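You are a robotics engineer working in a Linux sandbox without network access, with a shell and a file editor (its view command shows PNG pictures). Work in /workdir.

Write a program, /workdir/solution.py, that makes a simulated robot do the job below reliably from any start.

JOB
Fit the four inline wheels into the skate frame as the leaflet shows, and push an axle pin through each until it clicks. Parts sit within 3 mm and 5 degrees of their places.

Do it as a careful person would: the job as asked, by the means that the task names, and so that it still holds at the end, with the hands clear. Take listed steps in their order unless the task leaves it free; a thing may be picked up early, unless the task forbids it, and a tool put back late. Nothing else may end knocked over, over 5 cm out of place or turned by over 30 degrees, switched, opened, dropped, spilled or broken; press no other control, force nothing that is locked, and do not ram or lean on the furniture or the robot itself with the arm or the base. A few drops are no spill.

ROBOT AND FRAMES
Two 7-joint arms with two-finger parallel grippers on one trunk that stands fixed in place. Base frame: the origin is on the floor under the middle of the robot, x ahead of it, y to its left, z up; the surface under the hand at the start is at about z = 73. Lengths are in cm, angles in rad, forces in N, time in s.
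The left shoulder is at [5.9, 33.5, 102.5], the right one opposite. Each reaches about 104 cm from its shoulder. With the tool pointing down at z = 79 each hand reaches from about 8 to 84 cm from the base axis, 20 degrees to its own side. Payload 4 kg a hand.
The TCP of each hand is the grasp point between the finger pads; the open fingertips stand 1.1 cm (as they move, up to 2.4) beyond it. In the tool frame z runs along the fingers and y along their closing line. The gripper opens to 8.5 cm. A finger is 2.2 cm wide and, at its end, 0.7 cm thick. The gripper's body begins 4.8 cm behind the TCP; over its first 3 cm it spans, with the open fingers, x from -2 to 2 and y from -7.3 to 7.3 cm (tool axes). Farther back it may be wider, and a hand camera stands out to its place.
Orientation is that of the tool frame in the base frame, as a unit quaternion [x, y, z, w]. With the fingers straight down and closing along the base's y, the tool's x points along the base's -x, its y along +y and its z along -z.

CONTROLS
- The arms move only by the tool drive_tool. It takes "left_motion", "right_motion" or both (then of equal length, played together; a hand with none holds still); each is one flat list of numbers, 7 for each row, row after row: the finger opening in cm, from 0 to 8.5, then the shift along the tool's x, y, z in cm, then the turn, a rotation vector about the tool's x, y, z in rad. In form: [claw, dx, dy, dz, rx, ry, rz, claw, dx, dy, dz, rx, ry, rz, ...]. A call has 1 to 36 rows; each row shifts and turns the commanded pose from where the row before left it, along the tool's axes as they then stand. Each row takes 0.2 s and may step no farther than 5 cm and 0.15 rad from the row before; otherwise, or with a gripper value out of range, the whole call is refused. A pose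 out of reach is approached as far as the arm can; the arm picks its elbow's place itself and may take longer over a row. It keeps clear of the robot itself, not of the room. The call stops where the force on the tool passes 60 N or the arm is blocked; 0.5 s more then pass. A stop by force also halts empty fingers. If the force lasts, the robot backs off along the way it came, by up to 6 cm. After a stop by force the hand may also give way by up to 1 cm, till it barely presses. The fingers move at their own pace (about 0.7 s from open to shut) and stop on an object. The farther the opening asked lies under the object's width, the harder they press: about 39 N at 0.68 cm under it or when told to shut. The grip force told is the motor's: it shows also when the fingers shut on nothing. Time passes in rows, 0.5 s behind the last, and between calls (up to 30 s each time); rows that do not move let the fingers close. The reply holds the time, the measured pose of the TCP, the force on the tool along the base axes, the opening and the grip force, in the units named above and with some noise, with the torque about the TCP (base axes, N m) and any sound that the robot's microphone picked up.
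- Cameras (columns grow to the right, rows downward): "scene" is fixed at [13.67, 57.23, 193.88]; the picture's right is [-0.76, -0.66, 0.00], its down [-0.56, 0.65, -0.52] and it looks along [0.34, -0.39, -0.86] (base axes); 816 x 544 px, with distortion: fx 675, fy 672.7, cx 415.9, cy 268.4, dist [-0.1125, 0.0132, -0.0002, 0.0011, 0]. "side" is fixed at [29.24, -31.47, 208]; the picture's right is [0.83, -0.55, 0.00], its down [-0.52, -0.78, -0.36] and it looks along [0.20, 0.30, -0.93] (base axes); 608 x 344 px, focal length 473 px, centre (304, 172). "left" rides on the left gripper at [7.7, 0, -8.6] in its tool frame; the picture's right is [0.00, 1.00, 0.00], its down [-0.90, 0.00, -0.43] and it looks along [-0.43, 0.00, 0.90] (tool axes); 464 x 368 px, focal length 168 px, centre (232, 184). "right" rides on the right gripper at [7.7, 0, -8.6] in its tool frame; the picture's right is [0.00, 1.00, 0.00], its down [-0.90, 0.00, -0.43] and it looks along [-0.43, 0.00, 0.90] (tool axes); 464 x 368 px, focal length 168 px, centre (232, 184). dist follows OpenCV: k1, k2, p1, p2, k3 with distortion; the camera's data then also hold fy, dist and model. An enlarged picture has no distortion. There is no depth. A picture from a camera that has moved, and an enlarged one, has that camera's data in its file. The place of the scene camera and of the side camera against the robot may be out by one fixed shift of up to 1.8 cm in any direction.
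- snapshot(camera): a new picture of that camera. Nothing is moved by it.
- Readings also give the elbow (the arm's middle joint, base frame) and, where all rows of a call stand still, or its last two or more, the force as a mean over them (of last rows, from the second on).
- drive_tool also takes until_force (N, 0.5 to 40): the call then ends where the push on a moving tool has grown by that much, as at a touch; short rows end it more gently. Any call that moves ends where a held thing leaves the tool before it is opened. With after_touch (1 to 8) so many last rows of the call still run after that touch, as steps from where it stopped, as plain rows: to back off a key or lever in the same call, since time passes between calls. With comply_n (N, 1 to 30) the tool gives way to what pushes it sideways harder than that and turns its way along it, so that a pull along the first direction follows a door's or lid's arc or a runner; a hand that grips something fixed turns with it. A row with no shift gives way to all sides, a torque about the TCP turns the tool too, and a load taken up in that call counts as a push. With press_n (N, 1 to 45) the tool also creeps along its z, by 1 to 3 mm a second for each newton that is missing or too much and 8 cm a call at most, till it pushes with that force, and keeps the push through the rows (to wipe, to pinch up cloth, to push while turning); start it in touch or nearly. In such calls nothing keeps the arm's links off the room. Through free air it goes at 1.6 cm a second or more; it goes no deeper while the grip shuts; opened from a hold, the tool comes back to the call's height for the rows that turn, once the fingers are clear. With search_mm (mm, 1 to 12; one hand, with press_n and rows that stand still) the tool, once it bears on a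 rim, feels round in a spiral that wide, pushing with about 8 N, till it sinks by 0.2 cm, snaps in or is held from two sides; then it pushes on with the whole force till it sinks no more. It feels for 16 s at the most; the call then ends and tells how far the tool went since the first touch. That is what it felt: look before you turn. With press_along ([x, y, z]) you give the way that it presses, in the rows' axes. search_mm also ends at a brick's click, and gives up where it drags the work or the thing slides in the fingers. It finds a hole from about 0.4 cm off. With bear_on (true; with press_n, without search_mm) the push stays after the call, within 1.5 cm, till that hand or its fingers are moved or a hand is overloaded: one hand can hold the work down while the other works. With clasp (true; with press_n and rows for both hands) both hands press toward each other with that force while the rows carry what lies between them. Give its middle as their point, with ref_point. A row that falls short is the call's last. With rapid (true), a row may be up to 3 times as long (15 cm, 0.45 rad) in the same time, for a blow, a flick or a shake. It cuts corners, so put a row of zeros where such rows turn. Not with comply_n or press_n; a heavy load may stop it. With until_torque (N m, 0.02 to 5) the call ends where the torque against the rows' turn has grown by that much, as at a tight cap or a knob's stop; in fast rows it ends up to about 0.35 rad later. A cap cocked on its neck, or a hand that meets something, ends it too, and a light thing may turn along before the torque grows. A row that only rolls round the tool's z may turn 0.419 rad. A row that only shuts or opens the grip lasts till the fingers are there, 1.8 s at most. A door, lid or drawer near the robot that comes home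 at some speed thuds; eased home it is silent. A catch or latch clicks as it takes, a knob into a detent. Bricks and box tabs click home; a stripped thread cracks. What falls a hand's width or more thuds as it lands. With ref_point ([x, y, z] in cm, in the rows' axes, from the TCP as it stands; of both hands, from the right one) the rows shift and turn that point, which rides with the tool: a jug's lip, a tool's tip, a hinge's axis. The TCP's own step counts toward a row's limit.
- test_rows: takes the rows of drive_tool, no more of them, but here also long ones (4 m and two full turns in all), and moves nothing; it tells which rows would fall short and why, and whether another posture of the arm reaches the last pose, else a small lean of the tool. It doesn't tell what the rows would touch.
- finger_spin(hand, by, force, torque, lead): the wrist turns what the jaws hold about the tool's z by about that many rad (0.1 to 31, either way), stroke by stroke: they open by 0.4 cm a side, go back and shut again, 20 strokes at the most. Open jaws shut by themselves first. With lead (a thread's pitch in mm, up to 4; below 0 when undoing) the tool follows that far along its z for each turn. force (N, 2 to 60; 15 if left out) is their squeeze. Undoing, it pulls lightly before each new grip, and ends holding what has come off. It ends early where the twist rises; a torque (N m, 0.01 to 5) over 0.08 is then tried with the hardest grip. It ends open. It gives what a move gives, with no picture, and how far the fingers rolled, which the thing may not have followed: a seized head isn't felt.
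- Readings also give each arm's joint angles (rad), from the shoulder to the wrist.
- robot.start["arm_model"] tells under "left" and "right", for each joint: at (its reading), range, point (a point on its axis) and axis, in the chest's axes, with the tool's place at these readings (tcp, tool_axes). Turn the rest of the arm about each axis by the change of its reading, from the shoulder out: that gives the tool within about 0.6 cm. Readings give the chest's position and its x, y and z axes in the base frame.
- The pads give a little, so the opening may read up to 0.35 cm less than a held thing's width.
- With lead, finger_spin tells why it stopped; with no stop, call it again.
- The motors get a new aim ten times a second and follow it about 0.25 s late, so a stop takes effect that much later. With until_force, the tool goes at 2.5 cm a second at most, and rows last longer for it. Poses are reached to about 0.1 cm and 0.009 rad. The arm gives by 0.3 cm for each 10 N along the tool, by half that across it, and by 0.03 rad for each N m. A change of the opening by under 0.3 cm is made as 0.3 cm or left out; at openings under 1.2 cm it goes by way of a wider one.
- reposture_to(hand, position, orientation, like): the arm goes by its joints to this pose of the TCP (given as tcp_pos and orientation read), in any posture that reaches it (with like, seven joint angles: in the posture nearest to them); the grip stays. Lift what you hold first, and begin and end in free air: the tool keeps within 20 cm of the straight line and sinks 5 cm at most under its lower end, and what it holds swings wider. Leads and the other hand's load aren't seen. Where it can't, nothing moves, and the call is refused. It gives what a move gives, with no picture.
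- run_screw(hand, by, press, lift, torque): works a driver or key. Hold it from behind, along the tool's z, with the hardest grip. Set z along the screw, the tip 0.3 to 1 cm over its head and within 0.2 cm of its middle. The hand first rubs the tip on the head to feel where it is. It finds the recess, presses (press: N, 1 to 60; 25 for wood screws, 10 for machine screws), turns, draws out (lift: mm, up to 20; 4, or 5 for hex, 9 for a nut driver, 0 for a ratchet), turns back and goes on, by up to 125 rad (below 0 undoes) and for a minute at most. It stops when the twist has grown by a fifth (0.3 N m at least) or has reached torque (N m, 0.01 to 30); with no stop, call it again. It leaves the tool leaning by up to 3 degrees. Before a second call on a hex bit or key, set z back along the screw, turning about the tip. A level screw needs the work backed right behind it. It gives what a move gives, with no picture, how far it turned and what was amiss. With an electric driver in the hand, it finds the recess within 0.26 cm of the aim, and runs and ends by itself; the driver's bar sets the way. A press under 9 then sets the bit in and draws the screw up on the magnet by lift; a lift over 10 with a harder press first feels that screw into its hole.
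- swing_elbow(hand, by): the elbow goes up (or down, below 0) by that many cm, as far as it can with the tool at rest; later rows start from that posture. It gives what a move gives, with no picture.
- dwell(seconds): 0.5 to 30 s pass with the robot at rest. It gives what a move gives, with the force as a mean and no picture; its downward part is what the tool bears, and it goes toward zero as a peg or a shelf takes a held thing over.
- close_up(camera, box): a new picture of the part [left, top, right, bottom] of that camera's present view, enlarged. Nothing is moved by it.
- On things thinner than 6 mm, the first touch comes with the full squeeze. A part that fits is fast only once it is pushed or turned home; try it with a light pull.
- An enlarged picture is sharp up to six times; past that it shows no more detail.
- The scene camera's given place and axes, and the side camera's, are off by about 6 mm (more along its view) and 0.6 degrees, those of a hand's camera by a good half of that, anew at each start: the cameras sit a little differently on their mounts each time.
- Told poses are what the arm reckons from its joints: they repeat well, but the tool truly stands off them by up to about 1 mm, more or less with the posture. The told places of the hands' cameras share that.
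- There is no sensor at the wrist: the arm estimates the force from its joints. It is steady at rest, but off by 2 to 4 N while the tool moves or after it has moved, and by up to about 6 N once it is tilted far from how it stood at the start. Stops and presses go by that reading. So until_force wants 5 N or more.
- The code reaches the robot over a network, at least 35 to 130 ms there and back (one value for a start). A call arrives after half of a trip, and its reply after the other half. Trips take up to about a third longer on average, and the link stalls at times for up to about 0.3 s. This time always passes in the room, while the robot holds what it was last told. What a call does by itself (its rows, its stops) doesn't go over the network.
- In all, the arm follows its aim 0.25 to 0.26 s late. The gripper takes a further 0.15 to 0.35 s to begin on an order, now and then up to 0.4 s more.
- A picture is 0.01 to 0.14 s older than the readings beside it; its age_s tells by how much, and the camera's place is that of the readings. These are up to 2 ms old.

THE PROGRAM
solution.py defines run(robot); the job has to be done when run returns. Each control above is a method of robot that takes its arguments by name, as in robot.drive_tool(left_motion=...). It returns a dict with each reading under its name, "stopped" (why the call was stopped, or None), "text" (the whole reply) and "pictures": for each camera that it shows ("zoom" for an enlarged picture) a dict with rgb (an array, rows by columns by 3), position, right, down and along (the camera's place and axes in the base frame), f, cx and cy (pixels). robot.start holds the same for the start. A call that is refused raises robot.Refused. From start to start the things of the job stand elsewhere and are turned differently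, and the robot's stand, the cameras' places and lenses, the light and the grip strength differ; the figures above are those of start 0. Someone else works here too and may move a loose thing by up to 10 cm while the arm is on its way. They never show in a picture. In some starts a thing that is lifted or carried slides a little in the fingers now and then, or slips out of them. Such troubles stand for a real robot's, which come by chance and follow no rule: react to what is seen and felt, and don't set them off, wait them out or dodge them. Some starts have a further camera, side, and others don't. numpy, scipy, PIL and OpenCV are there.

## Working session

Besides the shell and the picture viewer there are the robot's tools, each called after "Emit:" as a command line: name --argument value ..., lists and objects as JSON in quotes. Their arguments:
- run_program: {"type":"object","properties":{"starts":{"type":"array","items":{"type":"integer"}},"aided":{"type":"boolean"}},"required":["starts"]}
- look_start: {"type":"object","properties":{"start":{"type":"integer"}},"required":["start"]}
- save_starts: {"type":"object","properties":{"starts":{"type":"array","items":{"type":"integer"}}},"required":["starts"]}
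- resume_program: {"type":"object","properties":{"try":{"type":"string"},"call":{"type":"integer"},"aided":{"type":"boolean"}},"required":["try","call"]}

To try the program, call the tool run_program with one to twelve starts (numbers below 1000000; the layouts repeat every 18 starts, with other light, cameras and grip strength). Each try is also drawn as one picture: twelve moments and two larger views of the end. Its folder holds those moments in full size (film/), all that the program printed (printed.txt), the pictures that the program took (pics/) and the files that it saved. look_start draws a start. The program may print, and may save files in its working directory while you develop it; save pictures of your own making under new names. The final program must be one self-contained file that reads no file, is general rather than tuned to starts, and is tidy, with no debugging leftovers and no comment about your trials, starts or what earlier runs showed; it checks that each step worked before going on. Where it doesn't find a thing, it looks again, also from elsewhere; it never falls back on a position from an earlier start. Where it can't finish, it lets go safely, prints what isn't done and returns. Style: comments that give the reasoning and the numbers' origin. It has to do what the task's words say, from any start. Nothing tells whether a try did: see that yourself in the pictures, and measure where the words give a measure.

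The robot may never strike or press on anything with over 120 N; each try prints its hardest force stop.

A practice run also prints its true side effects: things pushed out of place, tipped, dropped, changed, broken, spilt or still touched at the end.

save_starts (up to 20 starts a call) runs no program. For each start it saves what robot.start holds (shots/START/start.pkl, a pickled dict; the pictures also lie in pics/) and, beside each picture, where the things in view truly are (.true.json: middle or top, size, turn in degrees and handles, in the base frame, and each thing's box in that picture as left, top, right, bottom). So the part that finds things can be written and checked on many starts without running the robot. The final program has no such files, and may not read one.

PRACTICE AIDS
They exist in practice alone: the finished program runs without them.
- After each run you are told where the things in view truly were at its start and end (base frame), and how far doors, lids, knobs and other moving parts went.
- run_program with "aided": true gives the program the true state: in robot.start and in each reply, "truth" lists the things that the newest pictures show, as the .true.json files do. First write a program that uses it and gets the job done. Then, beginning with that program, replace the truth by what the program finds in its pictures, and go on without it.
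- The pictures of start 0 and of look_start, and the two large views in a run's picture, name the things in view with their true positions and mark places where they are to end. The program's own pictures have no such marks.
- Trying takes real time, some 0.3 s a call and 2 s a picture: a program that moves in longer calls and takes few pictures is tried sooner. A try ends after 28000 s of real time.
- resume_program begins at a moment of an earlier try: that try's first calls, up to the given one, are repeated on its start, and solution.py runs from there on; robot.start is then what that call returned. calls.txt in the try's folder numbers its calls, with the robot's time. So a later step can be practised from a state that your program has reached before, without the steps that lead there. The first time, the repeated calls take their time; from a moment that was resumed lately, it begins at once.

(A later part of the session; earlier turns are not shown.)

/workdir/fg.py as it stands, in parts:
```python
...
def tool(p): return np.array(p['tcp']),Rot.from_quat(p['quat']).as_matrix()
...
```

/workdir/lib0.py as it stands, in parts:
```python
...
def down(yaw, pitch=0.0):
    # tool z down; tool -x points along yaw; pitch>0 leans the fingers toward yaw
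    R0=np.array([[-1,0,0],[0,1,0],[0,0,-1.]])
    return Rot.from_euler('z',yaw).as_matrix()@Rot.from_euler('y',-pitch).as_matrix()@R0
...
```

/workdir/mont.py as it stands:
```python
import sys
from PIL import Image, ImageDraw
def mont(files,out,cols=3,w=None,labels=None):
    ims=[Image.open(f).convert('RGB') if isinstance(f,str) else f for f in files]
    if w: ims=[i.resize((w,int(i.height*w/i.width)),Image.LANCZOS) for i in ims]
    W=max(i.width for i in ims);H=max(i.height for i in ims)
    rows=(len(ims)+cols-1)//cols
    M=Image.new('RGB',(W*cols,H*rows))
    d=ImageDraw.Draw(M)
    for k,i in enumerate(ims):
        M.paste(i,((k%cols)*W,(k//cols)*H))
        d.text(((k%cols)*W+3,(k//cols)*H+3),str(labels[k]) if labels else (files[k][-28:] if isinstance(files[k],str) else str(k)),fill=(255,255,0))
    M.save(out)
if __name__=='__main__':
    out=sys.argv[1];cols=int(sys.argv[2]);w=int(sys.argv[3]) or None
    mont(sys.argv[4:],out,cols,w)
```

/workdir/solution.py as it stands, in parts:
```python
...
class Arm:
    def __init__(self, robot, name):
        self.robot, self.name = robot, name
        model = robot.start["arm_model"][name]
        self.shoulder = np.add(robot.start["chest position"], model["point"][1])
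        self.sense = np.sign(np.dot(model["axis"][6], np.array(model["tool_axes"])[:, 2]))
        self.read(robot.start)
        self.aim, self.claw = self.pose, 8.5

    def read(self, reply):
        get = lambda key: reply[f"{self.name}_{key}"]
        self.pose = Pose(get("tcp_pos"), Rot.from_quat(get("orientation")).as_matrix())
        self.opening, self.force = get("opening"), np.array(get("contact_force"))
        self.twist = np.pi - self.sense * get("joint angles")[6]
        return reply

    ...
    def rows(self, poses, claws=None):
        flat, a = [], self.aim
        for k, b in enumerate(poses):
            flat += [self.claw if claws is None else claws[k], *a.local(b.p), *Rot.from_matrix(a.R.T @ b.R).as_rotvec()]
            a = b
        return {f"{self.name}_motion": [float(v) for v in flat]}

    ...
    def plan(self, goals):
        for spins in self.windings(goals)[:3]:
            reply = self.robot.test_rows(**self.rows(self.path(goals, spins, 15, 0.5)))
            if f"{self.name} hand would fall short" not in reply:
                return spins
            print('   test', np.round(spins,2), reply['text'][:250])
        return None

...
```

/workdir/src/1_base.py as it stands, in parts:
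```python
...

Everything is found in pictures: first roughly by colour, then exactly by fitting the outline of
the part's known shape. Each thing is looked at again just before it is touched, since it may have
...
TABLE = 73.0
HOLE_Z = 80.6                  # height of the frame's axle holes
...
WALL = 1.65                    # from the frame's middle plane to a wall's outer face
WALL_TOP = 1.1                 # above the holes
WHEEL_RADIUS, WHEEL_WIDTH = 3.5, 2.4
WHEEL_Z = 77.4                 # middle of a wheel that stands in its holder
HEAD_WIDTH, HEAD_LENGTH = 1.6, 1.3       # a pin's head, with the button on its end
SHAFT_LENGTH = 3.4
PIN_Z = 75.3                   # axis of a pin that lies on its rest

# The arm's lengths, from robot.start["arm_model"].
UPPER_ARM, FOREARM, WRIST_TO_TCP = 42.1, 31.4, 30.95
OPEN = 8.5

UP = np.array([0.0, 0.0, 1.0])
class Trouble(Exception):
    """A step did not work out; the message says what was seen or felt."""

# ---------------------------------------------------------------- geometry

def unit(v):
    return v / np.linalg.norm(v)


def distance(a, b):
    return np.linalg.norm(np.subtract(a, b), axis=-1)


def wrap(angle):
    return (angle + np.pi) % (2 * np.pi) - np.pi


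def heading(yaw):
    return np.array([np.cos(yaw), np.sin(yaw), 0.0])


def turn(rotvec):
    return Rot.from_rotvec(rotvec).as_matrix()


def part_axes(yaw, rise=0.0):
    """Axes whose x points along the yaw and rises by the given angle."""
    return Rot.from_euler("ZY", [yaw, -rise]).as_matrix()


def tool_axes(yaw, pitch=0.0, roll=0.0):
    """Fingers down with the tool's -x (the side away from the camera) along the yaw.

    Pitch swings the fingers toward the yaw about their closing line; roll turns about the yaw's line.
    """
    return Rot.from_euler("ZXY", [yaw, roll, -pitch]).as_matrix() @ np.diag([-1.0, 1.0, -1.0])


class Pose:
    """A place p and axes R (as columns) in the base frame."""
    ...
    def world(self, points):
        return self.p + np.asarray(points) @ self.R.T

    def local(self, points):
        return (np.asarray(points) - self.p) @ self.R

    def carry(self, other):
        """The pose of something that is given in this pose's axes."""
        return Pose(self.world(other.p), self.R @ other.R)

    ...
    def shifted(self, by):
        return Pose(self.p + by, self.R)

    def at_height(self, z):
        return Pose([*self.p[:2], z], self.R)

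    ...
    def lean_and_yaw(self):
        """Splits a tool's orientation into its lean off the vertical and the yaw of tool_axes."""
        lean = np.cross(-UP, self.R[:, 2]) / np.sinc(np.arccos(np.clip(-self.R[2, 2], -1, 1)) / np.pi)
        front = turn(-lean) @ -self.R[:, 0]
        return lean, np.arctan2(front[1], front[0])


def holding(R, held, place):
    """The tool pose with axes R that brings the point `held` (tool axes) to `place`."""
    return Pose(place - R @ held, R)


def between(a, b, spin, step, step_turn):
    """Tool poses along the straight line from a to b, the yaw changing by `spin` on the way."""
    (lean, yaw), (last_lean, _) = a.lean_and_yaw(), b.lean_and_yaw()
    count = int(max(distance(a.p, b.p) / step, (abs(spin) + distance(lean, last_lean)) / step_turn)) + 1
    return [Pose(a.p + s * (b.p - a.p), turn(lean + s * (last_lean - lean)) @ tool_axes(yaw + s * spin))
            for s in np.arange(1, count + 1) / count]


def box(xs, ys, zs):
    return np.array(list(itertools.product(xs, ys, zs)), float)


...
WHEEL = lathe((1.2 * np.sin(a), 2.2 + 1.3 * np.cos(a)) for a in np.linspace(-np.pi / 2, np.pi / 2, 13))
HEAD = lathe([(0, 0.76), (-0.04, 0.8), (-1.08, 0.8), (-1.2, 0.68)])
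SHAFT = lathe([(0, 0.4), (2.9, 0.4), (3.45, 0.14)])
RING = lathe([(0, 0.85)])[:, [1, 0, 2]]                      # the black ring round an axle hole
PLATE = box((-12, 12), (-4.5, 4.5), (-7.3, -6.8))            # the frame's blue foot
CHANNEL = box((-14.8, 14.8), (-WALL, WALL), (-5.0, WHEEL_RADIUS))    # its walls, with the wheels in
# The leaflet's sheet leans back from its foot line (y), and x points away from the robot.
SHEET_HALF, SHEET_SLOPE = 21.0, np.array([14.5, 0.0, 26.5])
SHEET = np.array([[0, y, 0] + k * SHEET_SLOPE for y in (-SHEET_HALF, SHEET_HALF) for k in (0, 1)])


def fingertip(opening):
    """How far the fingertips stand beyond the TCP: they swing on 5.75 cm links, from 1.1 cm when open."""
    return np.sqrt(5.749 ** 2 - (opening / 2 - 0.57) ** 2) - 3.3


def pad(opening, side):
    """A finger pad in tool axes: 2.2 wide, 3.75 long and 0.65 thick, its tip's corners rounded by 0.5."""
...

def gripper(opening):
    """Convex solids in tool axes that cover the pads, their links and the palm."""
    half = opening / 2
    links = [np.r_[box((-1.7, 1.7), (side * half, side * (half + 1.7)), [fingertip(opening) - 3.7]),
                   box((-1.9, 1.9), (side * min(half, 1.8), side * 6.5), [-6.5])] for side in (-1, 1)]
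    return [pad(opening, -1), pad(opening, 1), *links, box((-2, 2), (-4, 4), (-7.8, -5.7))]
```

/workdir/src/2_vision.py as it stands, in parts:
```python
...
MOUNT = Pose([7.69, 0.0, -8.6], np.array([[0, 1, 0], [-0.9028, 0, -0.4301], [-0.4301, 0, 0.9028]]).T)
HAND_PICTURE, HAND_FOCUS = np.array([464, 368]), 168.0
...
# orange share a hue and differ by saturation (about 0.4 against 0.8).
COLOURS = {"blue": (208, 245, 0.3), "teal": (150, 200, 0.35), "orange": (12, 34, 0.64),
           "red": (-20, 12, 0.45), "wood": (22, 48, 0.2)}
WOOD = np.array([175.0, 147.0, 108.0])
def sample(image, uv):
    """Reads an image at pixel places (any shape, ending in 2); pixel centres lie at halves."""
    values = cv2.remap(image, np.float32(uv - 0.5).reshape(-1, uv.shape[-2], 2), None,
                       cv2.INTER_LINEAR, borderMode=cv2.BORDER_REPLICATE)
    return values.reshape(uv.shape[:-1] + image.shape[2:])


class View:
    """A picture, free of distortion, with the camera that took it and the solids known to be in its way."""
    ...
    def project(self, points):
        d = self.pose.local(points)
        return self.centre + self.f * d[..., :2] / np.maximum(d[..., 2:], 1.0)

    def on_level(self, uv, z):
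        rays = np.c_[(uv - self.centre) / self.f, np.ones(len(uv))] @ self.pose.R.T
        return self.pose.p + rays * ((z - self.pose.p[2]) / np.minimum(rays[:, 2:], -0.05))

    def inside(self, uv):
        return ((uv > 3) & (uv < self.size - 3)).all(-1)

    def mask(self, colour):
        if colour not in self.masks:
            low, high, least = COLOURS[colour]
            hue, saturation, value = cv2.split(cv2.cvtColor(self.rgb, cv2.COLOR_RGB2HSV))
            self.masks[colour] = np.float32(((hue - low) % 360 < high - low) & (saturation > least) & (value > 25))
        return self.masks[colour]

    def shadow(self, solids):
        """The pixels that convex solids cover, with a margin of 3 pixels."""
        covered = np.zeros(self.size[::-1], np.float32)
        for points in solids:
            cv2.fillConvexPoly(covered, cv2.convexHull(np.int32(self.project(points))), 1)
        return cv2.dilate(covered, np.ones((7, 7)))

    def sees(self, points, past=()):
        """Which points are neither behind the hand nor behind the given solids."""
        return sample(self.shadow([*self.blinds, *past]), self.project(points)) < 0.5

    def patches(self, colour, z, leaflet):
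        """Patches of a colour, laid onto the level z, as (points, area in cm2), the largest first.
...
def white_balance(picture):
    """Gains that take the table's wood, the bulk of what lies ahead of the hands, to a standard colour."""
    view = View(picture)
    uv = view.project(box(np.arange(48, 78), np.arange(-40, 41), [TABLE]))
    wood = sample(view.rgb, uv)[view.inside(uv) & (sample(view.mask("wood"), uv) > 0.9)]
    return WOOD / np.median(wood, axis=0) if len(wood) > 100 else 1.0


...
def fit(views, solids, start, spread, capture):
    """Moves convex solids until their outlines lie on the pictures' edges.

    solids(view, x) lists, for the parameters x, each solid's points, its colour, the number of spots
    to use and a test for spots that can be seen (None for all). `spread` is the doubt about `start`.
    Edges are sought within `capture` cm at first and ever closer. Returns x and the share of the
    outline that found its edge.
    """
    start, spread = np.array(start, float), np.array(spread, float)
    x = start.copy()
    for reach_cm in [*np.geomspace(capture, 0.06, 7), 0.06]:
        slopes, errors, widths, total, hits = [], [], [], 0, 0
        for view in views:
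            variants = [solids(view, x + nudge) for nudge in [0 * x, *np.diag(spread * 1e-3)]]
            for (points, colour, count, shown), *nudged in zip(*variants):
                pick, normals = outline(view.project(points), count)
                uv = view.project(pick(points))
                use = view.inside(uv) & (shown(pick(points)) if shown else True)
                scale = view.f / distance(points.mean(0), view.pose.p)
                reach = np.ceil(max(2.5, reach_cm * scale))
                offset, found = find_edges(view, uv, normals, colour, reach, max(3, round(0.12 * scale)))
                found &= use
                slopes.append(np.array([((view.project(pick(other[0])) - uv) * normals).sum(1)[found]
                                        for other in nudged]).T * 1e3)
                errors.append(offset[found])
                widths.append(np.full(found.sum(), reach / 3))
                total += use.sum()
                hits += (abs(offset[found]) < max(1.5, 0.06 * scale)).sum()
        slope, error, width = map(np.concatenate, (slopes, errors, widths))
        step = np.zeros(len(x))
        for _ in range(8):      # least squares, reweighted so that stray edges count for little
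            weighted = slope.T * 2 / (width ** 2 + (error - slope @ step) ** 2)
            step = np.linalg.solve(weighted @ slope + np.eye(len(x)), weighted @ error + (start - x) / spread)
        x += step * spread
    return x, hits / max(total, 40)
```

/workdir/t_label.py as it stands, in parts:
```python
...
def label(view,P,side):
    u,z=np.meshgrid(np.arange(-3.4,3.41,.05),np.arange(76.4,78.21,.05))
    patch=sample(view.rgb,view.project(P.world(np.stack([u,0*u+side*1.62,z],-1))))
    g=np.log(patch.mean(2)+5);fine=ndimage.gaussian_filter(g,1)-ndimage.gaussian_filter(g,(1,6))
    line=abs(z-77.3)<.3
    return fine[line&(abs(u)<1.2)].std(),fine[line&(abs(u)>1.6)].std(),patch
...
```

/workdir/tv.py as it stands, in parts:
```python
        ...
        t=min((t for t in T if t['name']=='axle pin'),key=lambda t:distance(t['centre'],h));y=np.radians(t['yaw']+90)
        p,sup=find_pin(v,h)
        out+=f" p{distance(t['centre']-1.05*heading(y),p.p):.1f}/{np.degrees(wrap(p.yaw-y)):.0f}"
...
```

View /workdir/v/a.png

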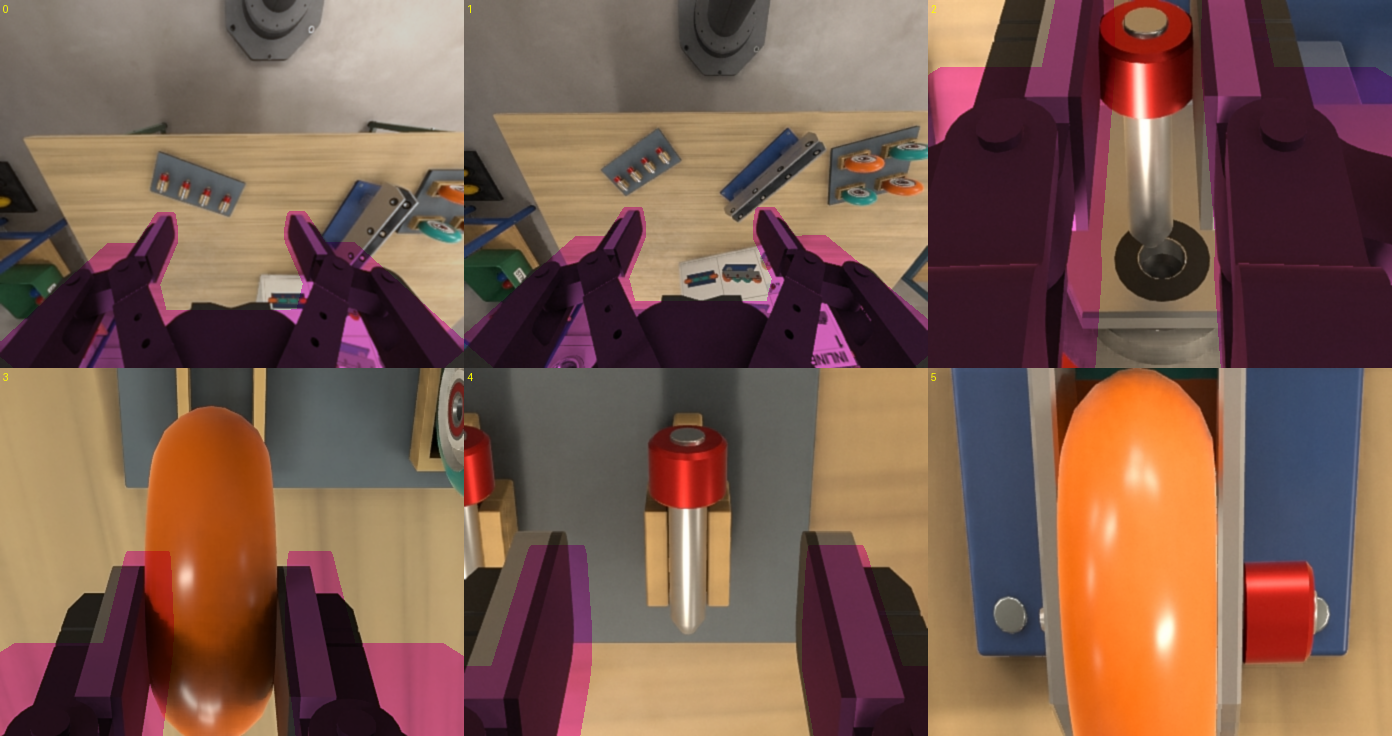

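```bash
cd /workdir && python3 - <<'E'
s=open('src/1_base.py').read()
a=s.index('def gripper(opening)')
s=s[:a]+'''def gripper(opening):
    """Convex solids in tool axes that cover the pads, the fingers behind them, their links and the palm."""
    half, tip = opening / 2, fingertip(opening)
    solids = [box((-2, 2), (-4, 4), (-7.8, -5.4))]
    for side in (-1, 1):
        solids += [pad(opening, side),
                   box((-1.3, 1.3), (side * (half + 0.6), side * (half + 1.9)), (tip - 1.4, tip - 4)),
                   np.r_[box((-1.7, 1.7), (side * (half + 0.2), side * (half + 1.7)), [tip - 3.7]),
                         box((-1.9, 1.9), (side * min(half + 0.2, 1.8), side * (half / 2 + 4)), [-6.5])]]
    return solids


# Balls (x, y, z, radius in tool axes) that cover the knuckles, the gripper's body, the camera and the wrist.
HAND_BALLS = np.array([[0, -5.5, -6.5, 2.2], [0, 5.5, -6.5, 2.2], [0, 0, -10, 4.5], [-5.5, 0, -12, 3.2],
                       [8.3, 0, -10, 3], [6, 0, -18, 5], [0, 0, -24, 5]])


'''
s=s.replace('''# The leaflet's sheet leans back from its foot line (y), and x points away from the robot.
SHEET_HALF, SHEET_SLOPE = 21.0, np.array([14.5, 0.0, 26.5])
SHEET = np.array([[0, y, 0] + k * SHEET_SLOPE for y in (-SHEET_HALF, SHEET_HALF) for k in (0, 1)])
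''','''# The leaflet on its stand: y runs along its foot, z up its face, which leans back by SHEET_LEAN.
SHEET, SHEET_LEAN = box((0, 6), (-21, 21), (0, 30.2)), 0.5
''')
s=s.replace('''def holding(R, held, place):''','''BASE = Pose(np.zeros(3), np.eye(3))


def holding(R, held, place):''')
open('src/1_base.py','w').write(s)

s=open('src/2_vision.py').read()
s=s.replace('"blue": (208, 245, 0.3)','"blue": (212, 245, 0.2)')
s=s.replace('''    Edges are sought within `capture` cm at first and ever closer. Returns x and the share of the
    outline that found its edge.
''','''    Edges are sought within `capture` cm at first and ever closer. Returns x and, for each solid, how
    many spots found their edge and how many could be seen.
''')
s=s.replace("slopes, errors, widths, total, hits = [], [], [], 0, 0","slopes, errors, widths, counts = [], [], [], []")
s=s.replace('''                total += use.sum()
                hits += (abs(offset[found]) < max(1.5, 0.06 * scale)).sum()
''','''                counts.append([(abs(offset[found]) < max(1.5, 0.06 * scale)).sum(), use.sum()])
''')
s=s.replace('''    return x, hits / max(total, 40)
''','''    return x, np.array(counts)


def support(counts, least=40):
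    """The share of an outline that found its edge; fewer than `least` spots prove little."""
    hits, seen = counts.sum(0)
    return hits / max(seen, least)
''')
open('src/2_vision.py','w').write(s)
E
cat > src/3_finders.py <<'E'
# ---------------------------------------------------------------- finding things

def calibrate(pictures, opening):
    """A hand camera's true place in tool axes, from the outlines of the hand's own pads, and its support.

    The told place is off by some 3 mm, more than a pin's tip forgives.
    """
    def mount(x):
        return Pose(MOUNT.world(x[:3]), MOUNT.R @ turn(x[3:]))

    def solids(view, x):
        def against_room(points):       # elsewhere a pad lies against the finger's own links
            across, _, along = mount(x).world(MOUNT.local(points)).T
            return (along > fingertip(opening) - 1) | ((across < -1) & (along > fingertip(opening) - 3.5))
        return [(MOUNT.world(mount(x).local(pad(opening, side))), "dark", 120, against_room) for side in (-1, 1)]

    x, counts = fit([View(p, MOUNT) for p in pictures], solids, np.zeros(6), [0.3] * 3 + [0.006] * 3, 0.8)
    return mount(x), support(counts)


def find_leaflet(views):
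    """The pose that best has paper just inside the sheet's rim and table just outside it, and its score."""
    across, up = np.linspace(-20, 20, 15), np.linspace(1, 29, 15)
    inner = np.r_[box([0], across, [1]), box([0], (-20, 20), up)]
    outer = np.r_[box([-1.3], across, [-0.7]), box([0], (-23, 23), up / 2)]     # higher up there is floor behind it
    papers = []
    for view in views:      # paper is bright and a quarter bluer than wood; what is hidden counts for nothing
        red, green, blue = cv2.split(view.rgb / WOOD)
        paper = np.float32(((blue > 1.25 * red) & (green > 0.7)) - 0.5) * (1 - view.shadow(view.blinds))
        papers.append(cv2.GaussianBlur(np.pad(paper[1:-1, 1:-1], 1), (0, 0), 1.5))

    def best(xs, ys, yaws):
        feet, axes = box(xs, ys, [TABLE]), [part_axes(yaw, -SHEET_LEAN) for yaw in yaws]
        scores = np.array([sum(sign * sample(paper, view.project(feet[:, None] + rim @ R.T)).mean(1)
                               for view, paper in zip(views, papers) for sign, rim in ((1, inner), (-1, outer)))
                           for R in axes])
        i, j = np.unravel_index(scores.argmax(), scores.shape)
        return Pose(feet[j], axes[i]), scores.max()

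    rough, _ = best(np.arange(65, 110, 1.0), np.arange(-36, 37, 2.0), np.arange(-0.66, 0.67, 0.06))
    fine = np.linspace(-1, 1, 9)
    return best(rough.p[0] + 1.5 * fine, rough.p[1] + 3 * fine, rough.yaw + 0.08 * fine)


def fit_frame(view, guess, capture, open_holes=()):
    """Fits the blue foot and, in a slanting view, the rings on the near wall. Returns (pose, support).

    The foot's long sides would also fit a frame that has slid lengthwise, so its ends are judged apart.
    """
    _, aside, above = guess.local(view.pose.p)
    holes = open_holes if abs(aside) - WALL > 0.3 * above else ()

    def solids(view, x):
        frame = Pose(x[:3], part_axes(x[3]))

        def shown(points, at_ends):
            return view.sees(points, [frame.world(CHANNEL)]) & ((abs(frame.local(points)[:, 0]) > 11.99) == at_ends)
        return ([(frame.world(PLATE), "blue", 140, lambda points: shown(points, False)),
                 (frame.world(PLATE), "blue", 280, lambda points: shown(points, True))]
                + [(frame.world(RING + [hole, np.sign(aside) * WALL, 0]), "dark", 32, view.sees) for hole in holes])

    x, counts = fit([view], solids, [*guess.p[:2], HOLE_Z, guess.yaw], [1, 1, 0.05, 0.1], capture)
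    return Pose(x[:3], part_axes(x[3])), min(support(counts[:1], 25), support(counts[1:2], 10))


def find_frame(view, leaflet):
    """The frame, up to a half turn, or None.

    A blue patch may be only a strip of the foot, so each of its corners is tried as the foot's corner.
    """
    fits = []
    for points, area in view.patches("blue", TABLE + 0.8, leaflet)[:3]:
        middle, (length, width), angle = cv2.minAreaRect(np.float32(points[:, :2]))
        yaw = np.radians(angle) + (width > length) * np.pi / 2
        spare = (np.ptp(PLATE, axis=0)[:2] - sorted((length, width), reverse=True)) / 2
        if area > 15 and spare.min() > -2:
            patch = Pose([*middle, HOLE_Z], part_axes(yaw))
            fits += [fit_frame(view, Pose(patch.world(corner), patch.R), 1.2)
                     for corner in box(*((-s, s) if s > 0.7 else (0,) for s in spare), [0])]
    frame, share = max(fits, key=lambda found: found[1], default=(None, 0))
    return frame if share > 0.55 else None


def label_contrast(view, frame):
    """How much more fine print the +y wall shows at its middle, where the size label is, than beside it."""
    along, z = np.meshgrid(np.arange(-3.4, 3.41, 0.05), np.arange(-0.3, 0.31, 0.05) - 2.8)
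    wall = frame.world(np.stack([along, np.full_like(z, WALL), z], -1))
    grey = np.log(sample(view.rgb, view.project(wall)).mean(2) + 5)
    fine = ndimage.gaussian_filter(grey, 1) - ndimage.gaussian_filter(grey, (1, 6))
    return fine[abs(along) < 1.2].std() / (fine[abs(along) > 1.6].std() + 0.002)


def fit_part(view, base, guess, looks, spread, capture):
    """Fits a round part whose pose is given in the axes of `base`. Returns (pose, counts).

    looks(pose) lists its solids as fit wants them; `spread` is the doubt about its x, y, z, yaw and rise.
    """
    def pose(x):
        return Pose(x[:3], part_axes(*x[3:]))

    x, counts = fit([view], lambda _, x: looks(base.carry(pose(x))), [*guess.p, guess.yaw, guess.rise], spread, capture)
    return pose(x), counts


def fit_wheel(view, colour, base, guess, spread, capture, shown=None):
    wheel, counts = fit_part(view, base, guess, lambda pose: [(pose.world(WHEEL), colour, 160, shown)], spread, capture)
    return wheel, support(counts)


def fit_pin(view, base, guess, spread, capture):
    """Only the head counts toward the support: the bright shaft's edges come and go with the light."""
    def looks(pin):
        return [(pin.world(HEAD), "red", 90, None),
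                (pin.world(SHAFT), "any", 60, lambda points: view.sees(points, [pin.world(HEAD)]))]

    pin, counts = fit_part(view, base, guess, looks, spread, capture)
    return pin, support(counts[:1])


def fit_ring(view, frame, hole, pin):
    """The middle of a hole's black ring, seen past the pin before it, and its support."""
    def solids(view, x):
        return [(frame.world(RING + x), "dark", 60, lambda points: view.sees(points, [pin.world(SHAFT)]))]

    x, counts = fit([view], solids, [hole, WALL, 0], [0.3, 0.07, 0.1], 0.35)
    return frame.world(x), support(counts, 25)


def find_wheels(view, colour, leaflet):
    """The wheels of a colour that stand in their holders."""
    wheels = []
    for points, area in view.patches(colour, WHEEL_Z, leaflet):
        if not 6 < area < 80:
            continue
        hull = cv2.convexHull(np.float32(view.project(points)))
        moments = cv2.moments(hull)
        middle = view.on_level(np.array([[moments["m10"], moments["m01"]]]) / moments["m00"], WHEEL_Z)[0]

        def overlap(wheel):
            shape = cv2.convexHull(np.float32(view.project(wheel.world(WHEEL))))
            common = cv2.intersectConvexConvex(hull, shape)[0]
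            return common / (moments["m00"] + cv2.contourArea(shape) - common)

        guess = max((Pose(middle, part_axes(yaw)) for yaw in np.arange(0, np.pi, 0.1)), key=overlap)
        wheel, share = fit_wheel(view, colour, BASE, guess, [1, 1, 0.05, 0.1, 0.01], 0.8, view.sees)
        if share > 0.55:
            wheels.append(wheel)
    return wheels


def shaft_yaw(view, head):
    """The way in which a shaft leaves a head: bare steel has more blue in it than board or wood beside it."""
    yaws = np.arange(0, 2 * np.pi, 0.04)
    strip = box(np.arange(1.6, 3.5, 0.1), np.arange(-0.7, 0.71, 0.1), [0])
    blue = sample(view.rgb[..., 2].copy(), view.project(np.array([head + strip @ part_axes(yaw).T for yaw in yaws])))
    blue = blue.reshape(len(yaws), -1, 15)
    ridge = blue[..., 4:11].mean(2) - np.maximum(blue[..., :3].mean(2), blue[..., -3:].mean(2))
    return yaws[ndimage.gaussian_filter1d(np.percentile(ridge, 30, axis=1), 1.5, mode="wrap").argmax()]


def find_heads(view, leaflet):
    """Where red patches of a pin head's size lie, apart from the red rings in the wheels' hubs."""
    wheels = [points.mean(0) for colour in ("orange", "teal")
              for points, area in view.patches(colour, PIN_Z, leaflet) if area > 6]
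    heads = [points.mean(0) for points, area in view.patches("red", PIN_Z, leaflet) if 0.7 < area < 6]
    return [head for head in heads if all(distance(head, wheel) > 4.5 for wheel in wheels)]


def find_pins(view, leaflet):
    """The pins that lie on their rests."""
    pins = []
    for head in find_heads(view, leaflet):
        yaw = shaft_yaw(view, head)
        guess = Pose(head + 0.6 * heading(yaw), part_axes(yaw))
        pin, share = fit_pin(view, BASE, guess, [0.5, 0.5, 0.05, 0.05, 0.01], 0.4)
        if share > 0.5:
            pins.append(pin)
    return pins


E
cat > src/4_arm.py <<'E'
# ---------------------------------------------------------------- one arm

class Arm:
    """An arm with its hand camera. Rows shift the commanded pose, so that pose is kept as `aim`."""

    def __init__(self, robot, name):
        self.robot, self.name = robot, name
        model = robot.start["arm_model"][name]
        self.shoulder = np.add(robot.start["chest position"], model["point"][1])
        self.side = np.sign(self.shoulder[1])
        self.sense = np.sign(np.dot(model["axis"][6], np.array(model["tool_axes"])[:, 2]))
        self.mount, self.gains, self.sounds = MOUNT, 1.0, ""
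        self.load = None        # the outline of what the fingers hold, in tool axes
        self.read(robot.start)
        self.aim, self.claw = self.pose, OPEN

    def read(self, reply):
        own = {key.split("_", 1)[-1]: value for key, value in reply.items() if key.startswith(self.name + "_")}
        self.pose = Pose(own["tcp_pos"], Rot.from_quat(own["orientation"]).as_matrix())
        self.opening = own["opening"]
        self.twist = np.pi - self.sense * own["joint angles"][6]
        self.sounds += str(reply.get("heard", ""))
        return reply

    def posture(self, pose):
        """With the elbow up: the span from shoulder to wrist, and the last joint's twist, from 0 to 2 pi."""
        wrist = pose.world([0, 0, -WRIST_TO_TCP]) - self.shoulder
        span, line = np.linalg.norm(wrist), unit(wrist)
        along = min((span ** 2 + UPPER_ARM ** 2 - FOREARM ** 2) / (2 * span), UPPER_ARM)
        elbow = along * line + np.sqrt(UPPER_ARM ** 2 - along ** 2) * unit(UP - line * line[2])
        x, y, _ = (wrist - elbow) @ pose.R
        return span, np.arctan2(-y, -x) % (2 * np.pi)

    def windings(self, goals):
        """Ways round from goal to goal, as lists of yaw changes, those that spare the last joint first.

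        That joint stops 3.05 rad from its middle; a swing of the elbow can add some 0.8 rad.
        """
        ways = [(0.0, self.twist + wrap(self.posture(self.aim)[1] - self.twist), [])]
        for a, b in zip([self.aim, *goals], goals):
            short = wrap(b.lean_and_yaw()[1] - a.lean_and_yaw()[1])
            change = short + wrap(self.posture(b)[1] - self.posture(a)[1] - short)
            laps = (0, -2 * np.pi, 2 * np.pi) if min(a.p[2], b.p[2]) > CLEAR_Z - 0.5 else (0,)
            ways = [(cost + abs(short + lap) + 20 * max(0, abs(twist + change + lap - np.pi) - 2.9),
                     twist + change + lap, spins + [short + lap])
                    for cost, twist, spins in ways for lap in laps if abs(twist + change + lap - np.pi) < 3.9]
        return [spins for _, _, spins in sorted(ways)]

    def path(self, goals, spins, step, step_turn):
        return [pose for a, b, spin in zip([self.aim, *goals], goals, spins)
                for pose in between(a, b, spin, step, step_turn)]

    def rows(self, poses, claws=None):
        flat = []
        for a, b, claw in zip([self.aim, *poses], poses, claws or itertools.repeat(self.claw)):
            flat += [claw, *a.local(b.p), *Rot.from_matrix(a.R.T @ b.R).as_rotvec()]
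        return {f"{self.name}_motion": [float(value) for value in flat]}

    def plan(self, goals):
        """The yaw changes with which the arm reaches all the goals in turn, or None."""
        for spins in self.windings(goals)[:2]:
            reply = self.robot.test_rows(**self.rows(self.path(goals, spins, 15, 0.5)))
            if f"{self.name} hand would fall short" not in reply:
                return spins
        return None

    def drive(self, poses, claws=None, **options):
        """Plays poses as rows. Returns why the move ended early, or None."""
        for k in range(0, len(poses), 36):
            batch = poses[k:k + 36]
            stopped = self.read(self.robot.drive_tool(**self.rows(batch, claws), **options))["stopped"]
            self.aim = self.pose if stopped else batch[-1]
            if stopped:
                return stopped
        return None

    def follow(self, goals, spins, step=3.0):
        """Moves through free air and comes to rest, so that a picture fits the readings."""
        path = self.path(goals, spins, step, 0.13)
        stopped = self.drive(path + path[-1:] * 2)
        if stopped or distance(self.pose.p, goals[-1].p) > 0.7:
            self.aim = self.pose
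            raise Trouble(f"the {self.name} hand did not arrive: {stopped or 'it fell short'}")

    def spin_to(self, goal):
        return wrap(goal.lean_and_yaw()[1] - self.aim.lean_and_yaw()[1])

    def move(self, goal, step=2.0):
        """A short, straight move."""
        self.follow([goal], [self.spin_to(goal)], step)

    def settle(self, goal):
        """A short move, made again from the measured pose while that is a millimetre or a degree off."""
        for _ in range(3):
            self.move(goal, 1.0)
            if distance(self.pose.p, goal.p) < 0.1 and Rot.from_matrix(self.pose.R.T @ goal.R).magnitude() < 0.017:
                return
            self.aim = self.pose

    def creep(self, goal, force):
        """A slow, straight move that ends at a touch. Returns how far short of the goal it ended."""
        path = between(self.aim, goal, self.spin_to(goal), 0.35, 0.02)
        self.drive(path + path[-1:], until_force=force)
        return distance(self.pose.p, goal.p)

    def grip(self, opening):
        self.claw = opening
        self.drive([self.aim] * 2)

    def rise(self):
        """Goes straight up till the fingers and their load clear all the parts."""
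        height = CLEAR_Z + (0 if self.load is None else max(0, self.load[:, 2].max() - 2.4))
        if self.aim.p[2] < height - 0.3:
            self.move(self.aim.at_height(height))

    def travel(self, place, pitch=0.0, yaw=None):
        """Goes to a place high over the table; without a yaw, in the one that leaves the wrist as it is."""
        self.rise()
        goals = [Pose(place, tool_axes(a, pitch)) for a in (np.arange(0, 6.2, 0.3) if yaw is None else [yaw])]
        goal = min(goals, key=lambda pose: abs(self.posture(pose)[1] - np.clip(self.twist, 0.6, 5.7)))
        spins = self.plan([goal])
        if spins is None:
            raise Trouble(f"the {self.name} hand cannot get to {np.round(place)}")
        self.follow([goal], spins)

    def park(self):
        """Beside the trunk, out of the other arm's way."""
        place = np.array([35, 50 * self.side, 102])
        if distance(self.aim.p, place) > 2:
            self.travel(place)

    def picture(self, points=None):
        """A picture of the hand camera, enlarged round the given points, up to the six times that stay sharp."""
        if points is None:
            return self.read(self.robot.snapshot(camera=self.name))["pictures"][self.name]
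        d = self.pose.carry(self.mount).local(points)
        uv = (HAND_PICTURE / 2 + HAND_FOCUS * d[:, :2] / np.maximum(d[:, 2:], 1)).clip(0, HAND_PICTURE)
        size = HAND_PICTURE * np.clip(((np.ptp(uv, axis=0) + 20) / HAND_PICTURE).max(), 1 / 6, 0.95)
        corner = np.clip((uv.min(0) + uv.max(0) - size) / 2, 0, HAND_PICTURE - size)
        reply = self.robot.close_up(camera=self.name, box=[float(value) for value in (*corner, *(corner + size))])
        return self.read(reply)["pictures"]["zoom"]

    def look(self, points=None):
        picture = self.picture(points)
        blinds = gripper(self.opening) + ([] if self.load is None else [self.load])
        return View(picture, self.pose.carry(self.mount), self.gains, [self.pose.world(solid) for solid in blinds])

    def calibrate(self):
        """Returns whether the pads stood out well against what lies behind them."""
        pictures = [self.picture(self.pose.world(pad(self.opening, side))) for side in (-1, 1)]
        self.mount, share = calibrate(pictures, self.opening)
        return share > 0.8


E
cat > src/5_job.py <<'E'
# ---------------------------------------------------------------- the job

# The leaflet's steps 2 and 3: orange wheels into the end slots, then teal ones between them.
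WHEEL_ORDER = ((SLOTS[0], "orange"), (SLOTS[3], "orange"), (SLOTS[1], "teal"), (SLOTS[2], "teal"))
# Held parts, in tool axes. A wheel is taken so high that the fingertips end above the frame's walls.
# A pin is taken by its head, with the fingers behind the rails of its rest and its tip in the camera's view.
HELD_WHEEL = Pose([0, 0, 3.85], part_axes(np.pi / 2))
HELD_PIN = Pose([-1.15, 0, 1.4], np.diag([-1.0, 1.0, -1.0]))
WHEEL_HOVER = CLEAR_Z + 5
TILTS = np.radians(np.arange(-40, 41, 4))       # the far end of the table is reached only with a leaning hand
EITHER_WAY = list(itertools.product((0, np.pi), TILTS))
EASY_TILT = 0.45
STAND_OFF = 0.9             # of a pin's tip from the wall, for the last look
FREE_DEPTH = 1.95           # a pin slides in this far before its lock begins to resist
TRIES = 5


def wheel_grip(wheel, held, flip, tilt):
    """The tool pose that has a wheel at `held` in the fingers, which close along its axis."""
    return holding(tool_axes(wheel.yaw + np.pi / 2 + flip, tilt), held, wheel.p)


def pin_grip(place, yaw, held, roll):
    """The tool pose that lays a pin, `held` in the fingers, level at a place; it may roll about the pin."""
    return holding(part_axes(yaw) @ turn([roll, 0, 0]) @ held.R.T, held.p, place)


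def pinch_grip(frame, hole, opening, flip, tilt):
    """The tool pose with one pad on the far wall and the other facing the pin's head.

    The fingertips stay 1 cm beyond the pin's axis while they swing, so that they do not drag the head down.
    """
    return holding(tool_axes(frame.yaw + flip, tilt), np.array([0, 0, fingertip(opening) - 1]),
                   frame.world([hole, opening / 2 - WALL, 0]))


class Job:
    def __init__(self, robot):
        self.robot = robot
        self.arms = self.left, self.right = Arm(robot, "left"), Arm(robot, "right")
        self.leaflet = self.frame = self.bare = None
        self.loose = {"orange": [], "teal": [], "pin": []}      # where the loose parts were last seen
        self.wheels_in, self.pins_in, self.pins_home = [], [], []       # by their holes

    # ---- reaching

    def clearance(self, tool, frame):
        """The least gap between the hand behind its fingers and the table, leaflet, frame or loose wheels."""
        centres = tool.world(HAND_BALLS[:, :3])
        blocks = [(frame, CHANNEL), (self.leaflet, SHEET)]
        blocks += [(wheel, WHEEL) for wheel in self.loose["orange"] + self.loose["teal"]]
        gaps = [distance(pose.local(centres), pose.local(centres).clip(shape.min(0), shape.max(0)))
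                for pose, shape in blocks]
        return (np.min([centres[:, 2] - TABLE, *gaps], axis=0) - HAND_BALLS[:, 3]).min()

    def approach(self, arm, poses_for, styles, hover=CLEAR_Z):
        """Picks the easiest style in which poses_for(*style) can be reached, and hovers over its first pose."""
        def route(style):
            poses = poses_for(*style)
            return [poses[0].at_height(hover), *poses]

        def cost(style):
            poses = route(style)
            spans, twists = np.transpose([arm.posture(pose) for pose in poses])
            gap = min(self.clearance(pose, self.frame) for pose in poses)
            if spans.max() > FULL_SPAN - 0.8 or gap < 0.5:
                return np.inf
            # In radians of lean: a nearly straight arm is soft, and a wrist near its stop has no play.
            return (np.linalg.norm(poses[1].lean_and_yaw()[0]) + 0.06 * max(0, spans.max() - 69)
                    + max(0, abs(twists - np.pi).max() - 2.7) + 0.1 * max(0, 2.5 - gap)
                    + 0.015 * abs(twists[0] - arm.twist))

        for other in self.arms:
            if other is not arm:
                other.park()
        arm.rise()
        for price, style in sorted((cost(style), style) for style in styles)[:6]:
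            spins = arm.plan(route(style)) if price < np.inf else None
            if spins:
                arm.follow(route(style)[:1], spins)
                return style
        raise OutOfReach(f"the {arm.name} hand cannot reach {np.round(route(styles[0])[1].p)}")

    def over_frame(self, arm, poses_for, styles, hover=CLEAR_Z):
        """Like approach, for poses that go by the frame, which is looked at from there."""
        for _ in range(3):
            style = self.approach(arm, poses_for, styles, hover)
            if self.see_frame(arm) < 1.5:
                return style
        raise Trouble("the frame is not where it was seen")

    # ---- looking about

    def overviews(self, arm):
        """Wide views: from where the hand is, then from several places over the table."""
        for other in self.arms:
            if other is not arm:
                other.park()
        arm.rise()
        yield arm.look()
        for x, y in ((55, 24), (56, 2), (52, 44), (50, -16), (64, 22)):
            arm.travel([x, y * arm.side, 104], 0.26, 0.0)
            yield arm.look()

    def survey(self):
        """Calibrates the hand cameras and finds the leaflet, the frame, the parts and the bare table."""
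        views = []
        for arm in self.arms:
            for y in (24, 34, 16):
                arm.travel([55, y * arm.side, 104], 0.26, 0.0)
                if arm.calibrate():
                    break
            arm.gains = white_balance(arm.picture())
            views.append(arm.look())
        scene = self.robot.snapshot(camera="scene")["pictures"]["scene"]
        self.leaflet, _ = find_leaflet([*views, View(scene, gains=white_balance(scene))])
        spots = box(np.arange(BARE_X), np.arange(BARE_Y) - BARE_Y // 2, [TABLE]).reshape(BARE_X, BARE_Y, 3)
        self.bare = np.any([(sample(view.mask("wood"), view.project(spots)) > 0.5)
                            & view.inside(view.project(spots)) & view.sees(spots) for view in views], axis=0)
        for colour in ("orange", "teal"):
            self.loose[colour] = find_wheels(views[0], colour, self.leaflet)
        self.loose["pin"] = self.see_pins(self.right, views[1])
        found = (find_frame(view, self.leaflet) for view in itertools.chain(views, self.overviews(self.left)))
        self.frame = next(filter(None, found), None)
        if not self.frame:
            raise Trouble("no frame is in sight")

    def see_pins(self, arm, view):
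        """A wide view shows the red heads; which way the shafts point takes an enlarged one."""
        heads = [head for head in find_heads(view, self.leaflet) if self.is_loose(arm, head)]
        if not heads:
            return []
        near = arm.look(np.concatenate([head + box((-4, 4), (-4, 4), [0]) for head in heads]))
        return [pin for pin in find_pins(near, self.leaflet) if self.is_loose(arm, pin.p)]

    def is_loose(self, arm, place):
        """Whether a part seen there is within the arm's sweep and not one of those in the frame."""
        in_frame = self.frame and (abs(self.frame.local(place)[:2]) < (16, 6)).all()
        return not in_frame and distance(place[:2], arm.shoulder[:2]) < 90

    def next_part(self, arm, kind):
        """A loose part of that kind, searched for anew when none is known."""
        views = self.overviews(arm)
        while not self.loose[kind]:
            view = next(views, None)
            if view is None:
                raise Trouble(f"no loose {kind if kind == 'pin' else kind + ' wheel'} is in sight")
            parts = self.see_pins(arm, view) if kind == "pin" else find_wheels(view, kind, self.leaflet)
            self.loose[kind] = [part for part in parts if self.is_loose(arm, part.p)]
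        return self.loose[kind].pop(0)

    def see_frame(self, arm):
        """Takes the frame's pose from a new picture. Returns how far its holes are from where they were."""
        before = self.frame
        view = arm.look(before.world(np.r_[PLATE, CHANNEL]))
        frame, share = fit_frame(view, before, 0.6, [hole for hole in SLOTS if hole not in self.pins_in])
        if share < 0.55:
            frame = next(filter(None, (find_frame(view, self.leaflet) for view in self.overviews(arm))), None)
            if not frame:
                raise Trouble("the frame is out of sight")
            # It has been pushed, not turned about, so its label still faces the same way.
            self.frame = Pose(frame.p, part_axes(before.yaw + wrap(2 * (frame.yaw - before.yaw)) / 2))
            return np.inf
        self.frame = frame
        holes = box(SLOTS, [0], [0])
        return distance(frame.world(holes), before.world(holes)).max()

    def find_label(self):
        """Turns the frame's axes so that +y is the side with the size label.

        The print is legible only from 40 degrees or more off the vertical. A labelled wall's contrast
        is about 3 or more, a plain one's about 1 or less.
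        """
        def side(flip):
            return Pose(self.frame.p, part_axes(self.frame.yaw + flip))

        def vantage(flip, out):
            return [Pose(side(flip).world([0, out, CLEAR_Z - HOLE_Z]), tool_axes(side(flip).yaw - np.pi / 2))]

        contrasts = {}
        for arm in (self.left, self.right, self.left):
            styles = [(flip, out) for flip in (0, np.pi) if flip not in contrasts for out in (15, 17)]
            if not styles:
                break
            try:
                flip, _ = self.over_frame(arm, vantage, styles)
            except OutOfReach:
                continue
            view = arm.look(side(flip).world(box((-4, 4), [WALL], (-4, -2))))
            contrasts[flip] = label_contrast(view, side(flip))
            if not 1.2 < contrasts[flip] < 2.4:
                break
        if not contrasts:
            raise Trouble("neither wall of the frame can be seen from the side")
        self.frame = side(max((0, np.pi), key=lambda flip: contrasts.get(flip, 1.7)))

    # ---- moving the frame within reach

    def strain(self, frame):
        """The greatest lean of a hand that the remaining work would need with the frame there."""
        ways = -np.sin(TILTS)[:, None] * frame.R[:, 0] + np.cos(TILTS)[:, None] * UP
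        needs = [(self.left, [hole, 0, WHEEL_HOVER - HELD_WHEEL.p[2] - HOLE_Z], HELD_WHEEL.p[2])
                 for hole in SLOTS if hole not in self.wheels_in]
        needs += [(self.right, [hole, out, CLEAR_Z - HELD_PIN.p[2] - HOLE_Z], HELD_PIN.p[2])
                  for hole in SLOTS if hole not in self.pins_home for out in (0, 7)]
        worst = 0.0
        for arm, place, lever in needs:
            spans = distance(frame.world(place) + (lever + WRIST_TO_TCP) * ways, arm.shoulder)
            worst = max(worst, (abs(TILTS) + 0.1 * np.maximum(0, spans - (FULL_SPAN - 2)) * 5).min())
        return worst

    def crowding(self, frame):
        """By how many cm the right hand would lack room, at the end holes or at the loose pins."""
        tools = [pin_grip(frame.world([hole, WALL + SHAFT_LENGTH + STAND_OFF, 0]), frame.yaw - np.pi / 2, HELD_PIN, 0)
                 for hole in (SLOTS[0], SLOTS[3])]
        tools += [pin_grip(pin.p, pin.yaw, HELD_PIN, 0) for pin in self.loose["pin"]]
        return max(0, 1.5 - min(self.clearance(tool, frame) for tool in tools))

    def better_place(self):
        """The least shift and turn of the frame over bare table that makes the work easy, or None."""
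        def trouble(frame):
            return 40 * max(0, self.strain(frame) - 0.8 * EASY_TILT) + 4 * self.crowding(frame)

        if self.strain(self.frame) < EASY_TILT and self.crowding(self.frame) < 0.7:
            return None
        spots = box(np.arange(BARE_X), np.arange(BARE_Y) - BARE_Y // 2, [TABLE]).reshape(BARE_X, BARE_Y, 3)
        self.bare |= (abs(self.frame.local(spots)[..., :2]) < (15, 6.5)).all(-1)
        free = ndimage.binary_erosion(ndimage.binary_closing(self.bare))
        foot = box(np.linspace(-13, 13, 14), np.linspace(-5, 5, 6), [0])
        options = []
        for dx, dy, spin in box(np.arange(-12, 12.1, 1.5), np.arange(-12, 12.1, 1.5), np.arange(-0.45, 0.46, 0.15)):
            way = [Pose(self.frame.p + s * np.array([dx, dy, 0]), part_axes(self.frame.yaw + s * spin)) for s in (0.5, 1)]
            x, y, _ = np.concatenate([frame.world(foot) for frame in way]).T
            if ndimage.map_coordinates(free, [x, y + BARE_Y // 2], order=0).all():
                options.append((trouble(way[1]) + 0.4 * np.hypot(dx, dy) + 3 * abs(spin), way[1]))
        price, place = min(options, key=lambda option: option[0], default=(np.inf, None))
        return place if price < trouble(self.frame) - 0.5 else None

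    def make_room(self):
        """Slides the frame nearer if the hands could not work on it where it stands."""
        place = self.better_place()
        if not place:
            return
        arm = min((arm for arm in self.arms if arm.load is None), key=lambda arm: distance(arm.shoulder, self.frame.p))

        def grips(flip, tilt):
            # Drawn up by 1.3 cm, the soft arm takes most of the frame's weight, so it slides without tipping.
            start, end = (holding(tool_axes(frame.yaw + flip, tilt), np.array([0, 0, 0.4]), frame.p)
                          for frame in (self.frame, place))
            return [start, start.shifted(1.3 * UP), end.shifted(1.3 * UP), end]

        arm.claw = 6.5
        start, *slide = grips(*self.over_frame(arm, grips, EITHER_WAY))
        arm.move(start.at_height(CLEAR_Z))
        if arm.creep(start, 9) > 0.6:
            raise Trouble("the fingers met something on their way round the frame")
        arm.grip(0)
        if abs(arm.opening - 2 * WALL) < 0.4:
            for goal in slide:
                if arm.drive(between(arm.aim, goal, arm.spin_to(goal), 0.4, 0.03) + [goal]):
                    break
        arm.grip(6.5)
        arm.aim = arm.pose
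        arm.rise()
        self.frame = place
        self.see_frame(arm)

    # ---- wheels

    def take_wheel(self, arm, colour):
        wheel = self.next_part(arm, colour)
        arm.claw = 5.0
        style = self.approach(arm, lambda *style: [wheel_grip(wheel, HELD_WHEEL.p, *style)], EITHER_WAY, WHEEL_HOVER)
        for capture in (1.0, 0.4):      # from the hover, and again with the fingertips just over the wheel
            view = arm.look(wheel.world(1.3 * WHEEL))
            wheel, share = fit_wheel(view, colour, BASE, wheel, [1, 1, 0.05, 0.1, 0.02], capture, view.sees)
            if share < 0.6:
                self.loose[colour] = []
                raise Trouble(f"the {colour} wheel is not where it was seen")
            arm.settle(wheel_grip(wheel, HELD_WHEEL.p, *style).shifted(3 * UP))
        if arm.creep(wheel_grip(wheel, HELD_WHEEL.p, *style), 8) > 0.5:
            raise Trouble(f"the fingers met something beside the {colour} wheel")
        self.grasp(arm, WHEEL_WIDTH, HELD_WHEEL.world(WHEEL))

    def grasp(self, arm, width, load):
        opening = arm.claw
        arm.grip(0)
        if abs(arm.opening - width) > 0.3:
            closed = arm.opening
            arm.grip(opening)
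            raise Trouble(f"the fingers shut to {closed:.1f} cm, not on the part's {width} cm")
        arm.load = load
        arm.rise()

    def slot(self, hole):
        return self.frame.carry(Pose([hole, 0, 0], part_axes(np.pi / 2)))

    def seat_wheel(self, arm, hole, colour):
        held = HELD_WHEEL
        style = self.over_frame(arm, lambda *style: [wheel_grip(self.slot(hole), held.p, *style)], EITHER_WAY, WHEEL_HOVER)
        above = (WALL_TOP + WHEEL_RADIUS + 0.7) * UP
        arm.move(wheel_grip(self.slot(hole), held.p, *style).shifted(above))
        if self.see_frame(arm) > 1:
            raise Trouble("the frame has moved")
        view = arm.look(arm.pose.world(held.world(1.25 * WHEEL)))
        held, share = fit_wheel(view, colour, arm.pose, held, [0.5, 0.05, 0.5, 0.02, 0.02], 1.2)
        if share < 0.5:
            raise Trouble(f"the {colour} wheel cannot be made out in the fingers")
        seat = wheel_grip(self.slot(hole), held.p, *style)
        arm.settle(seat.shifted(above))
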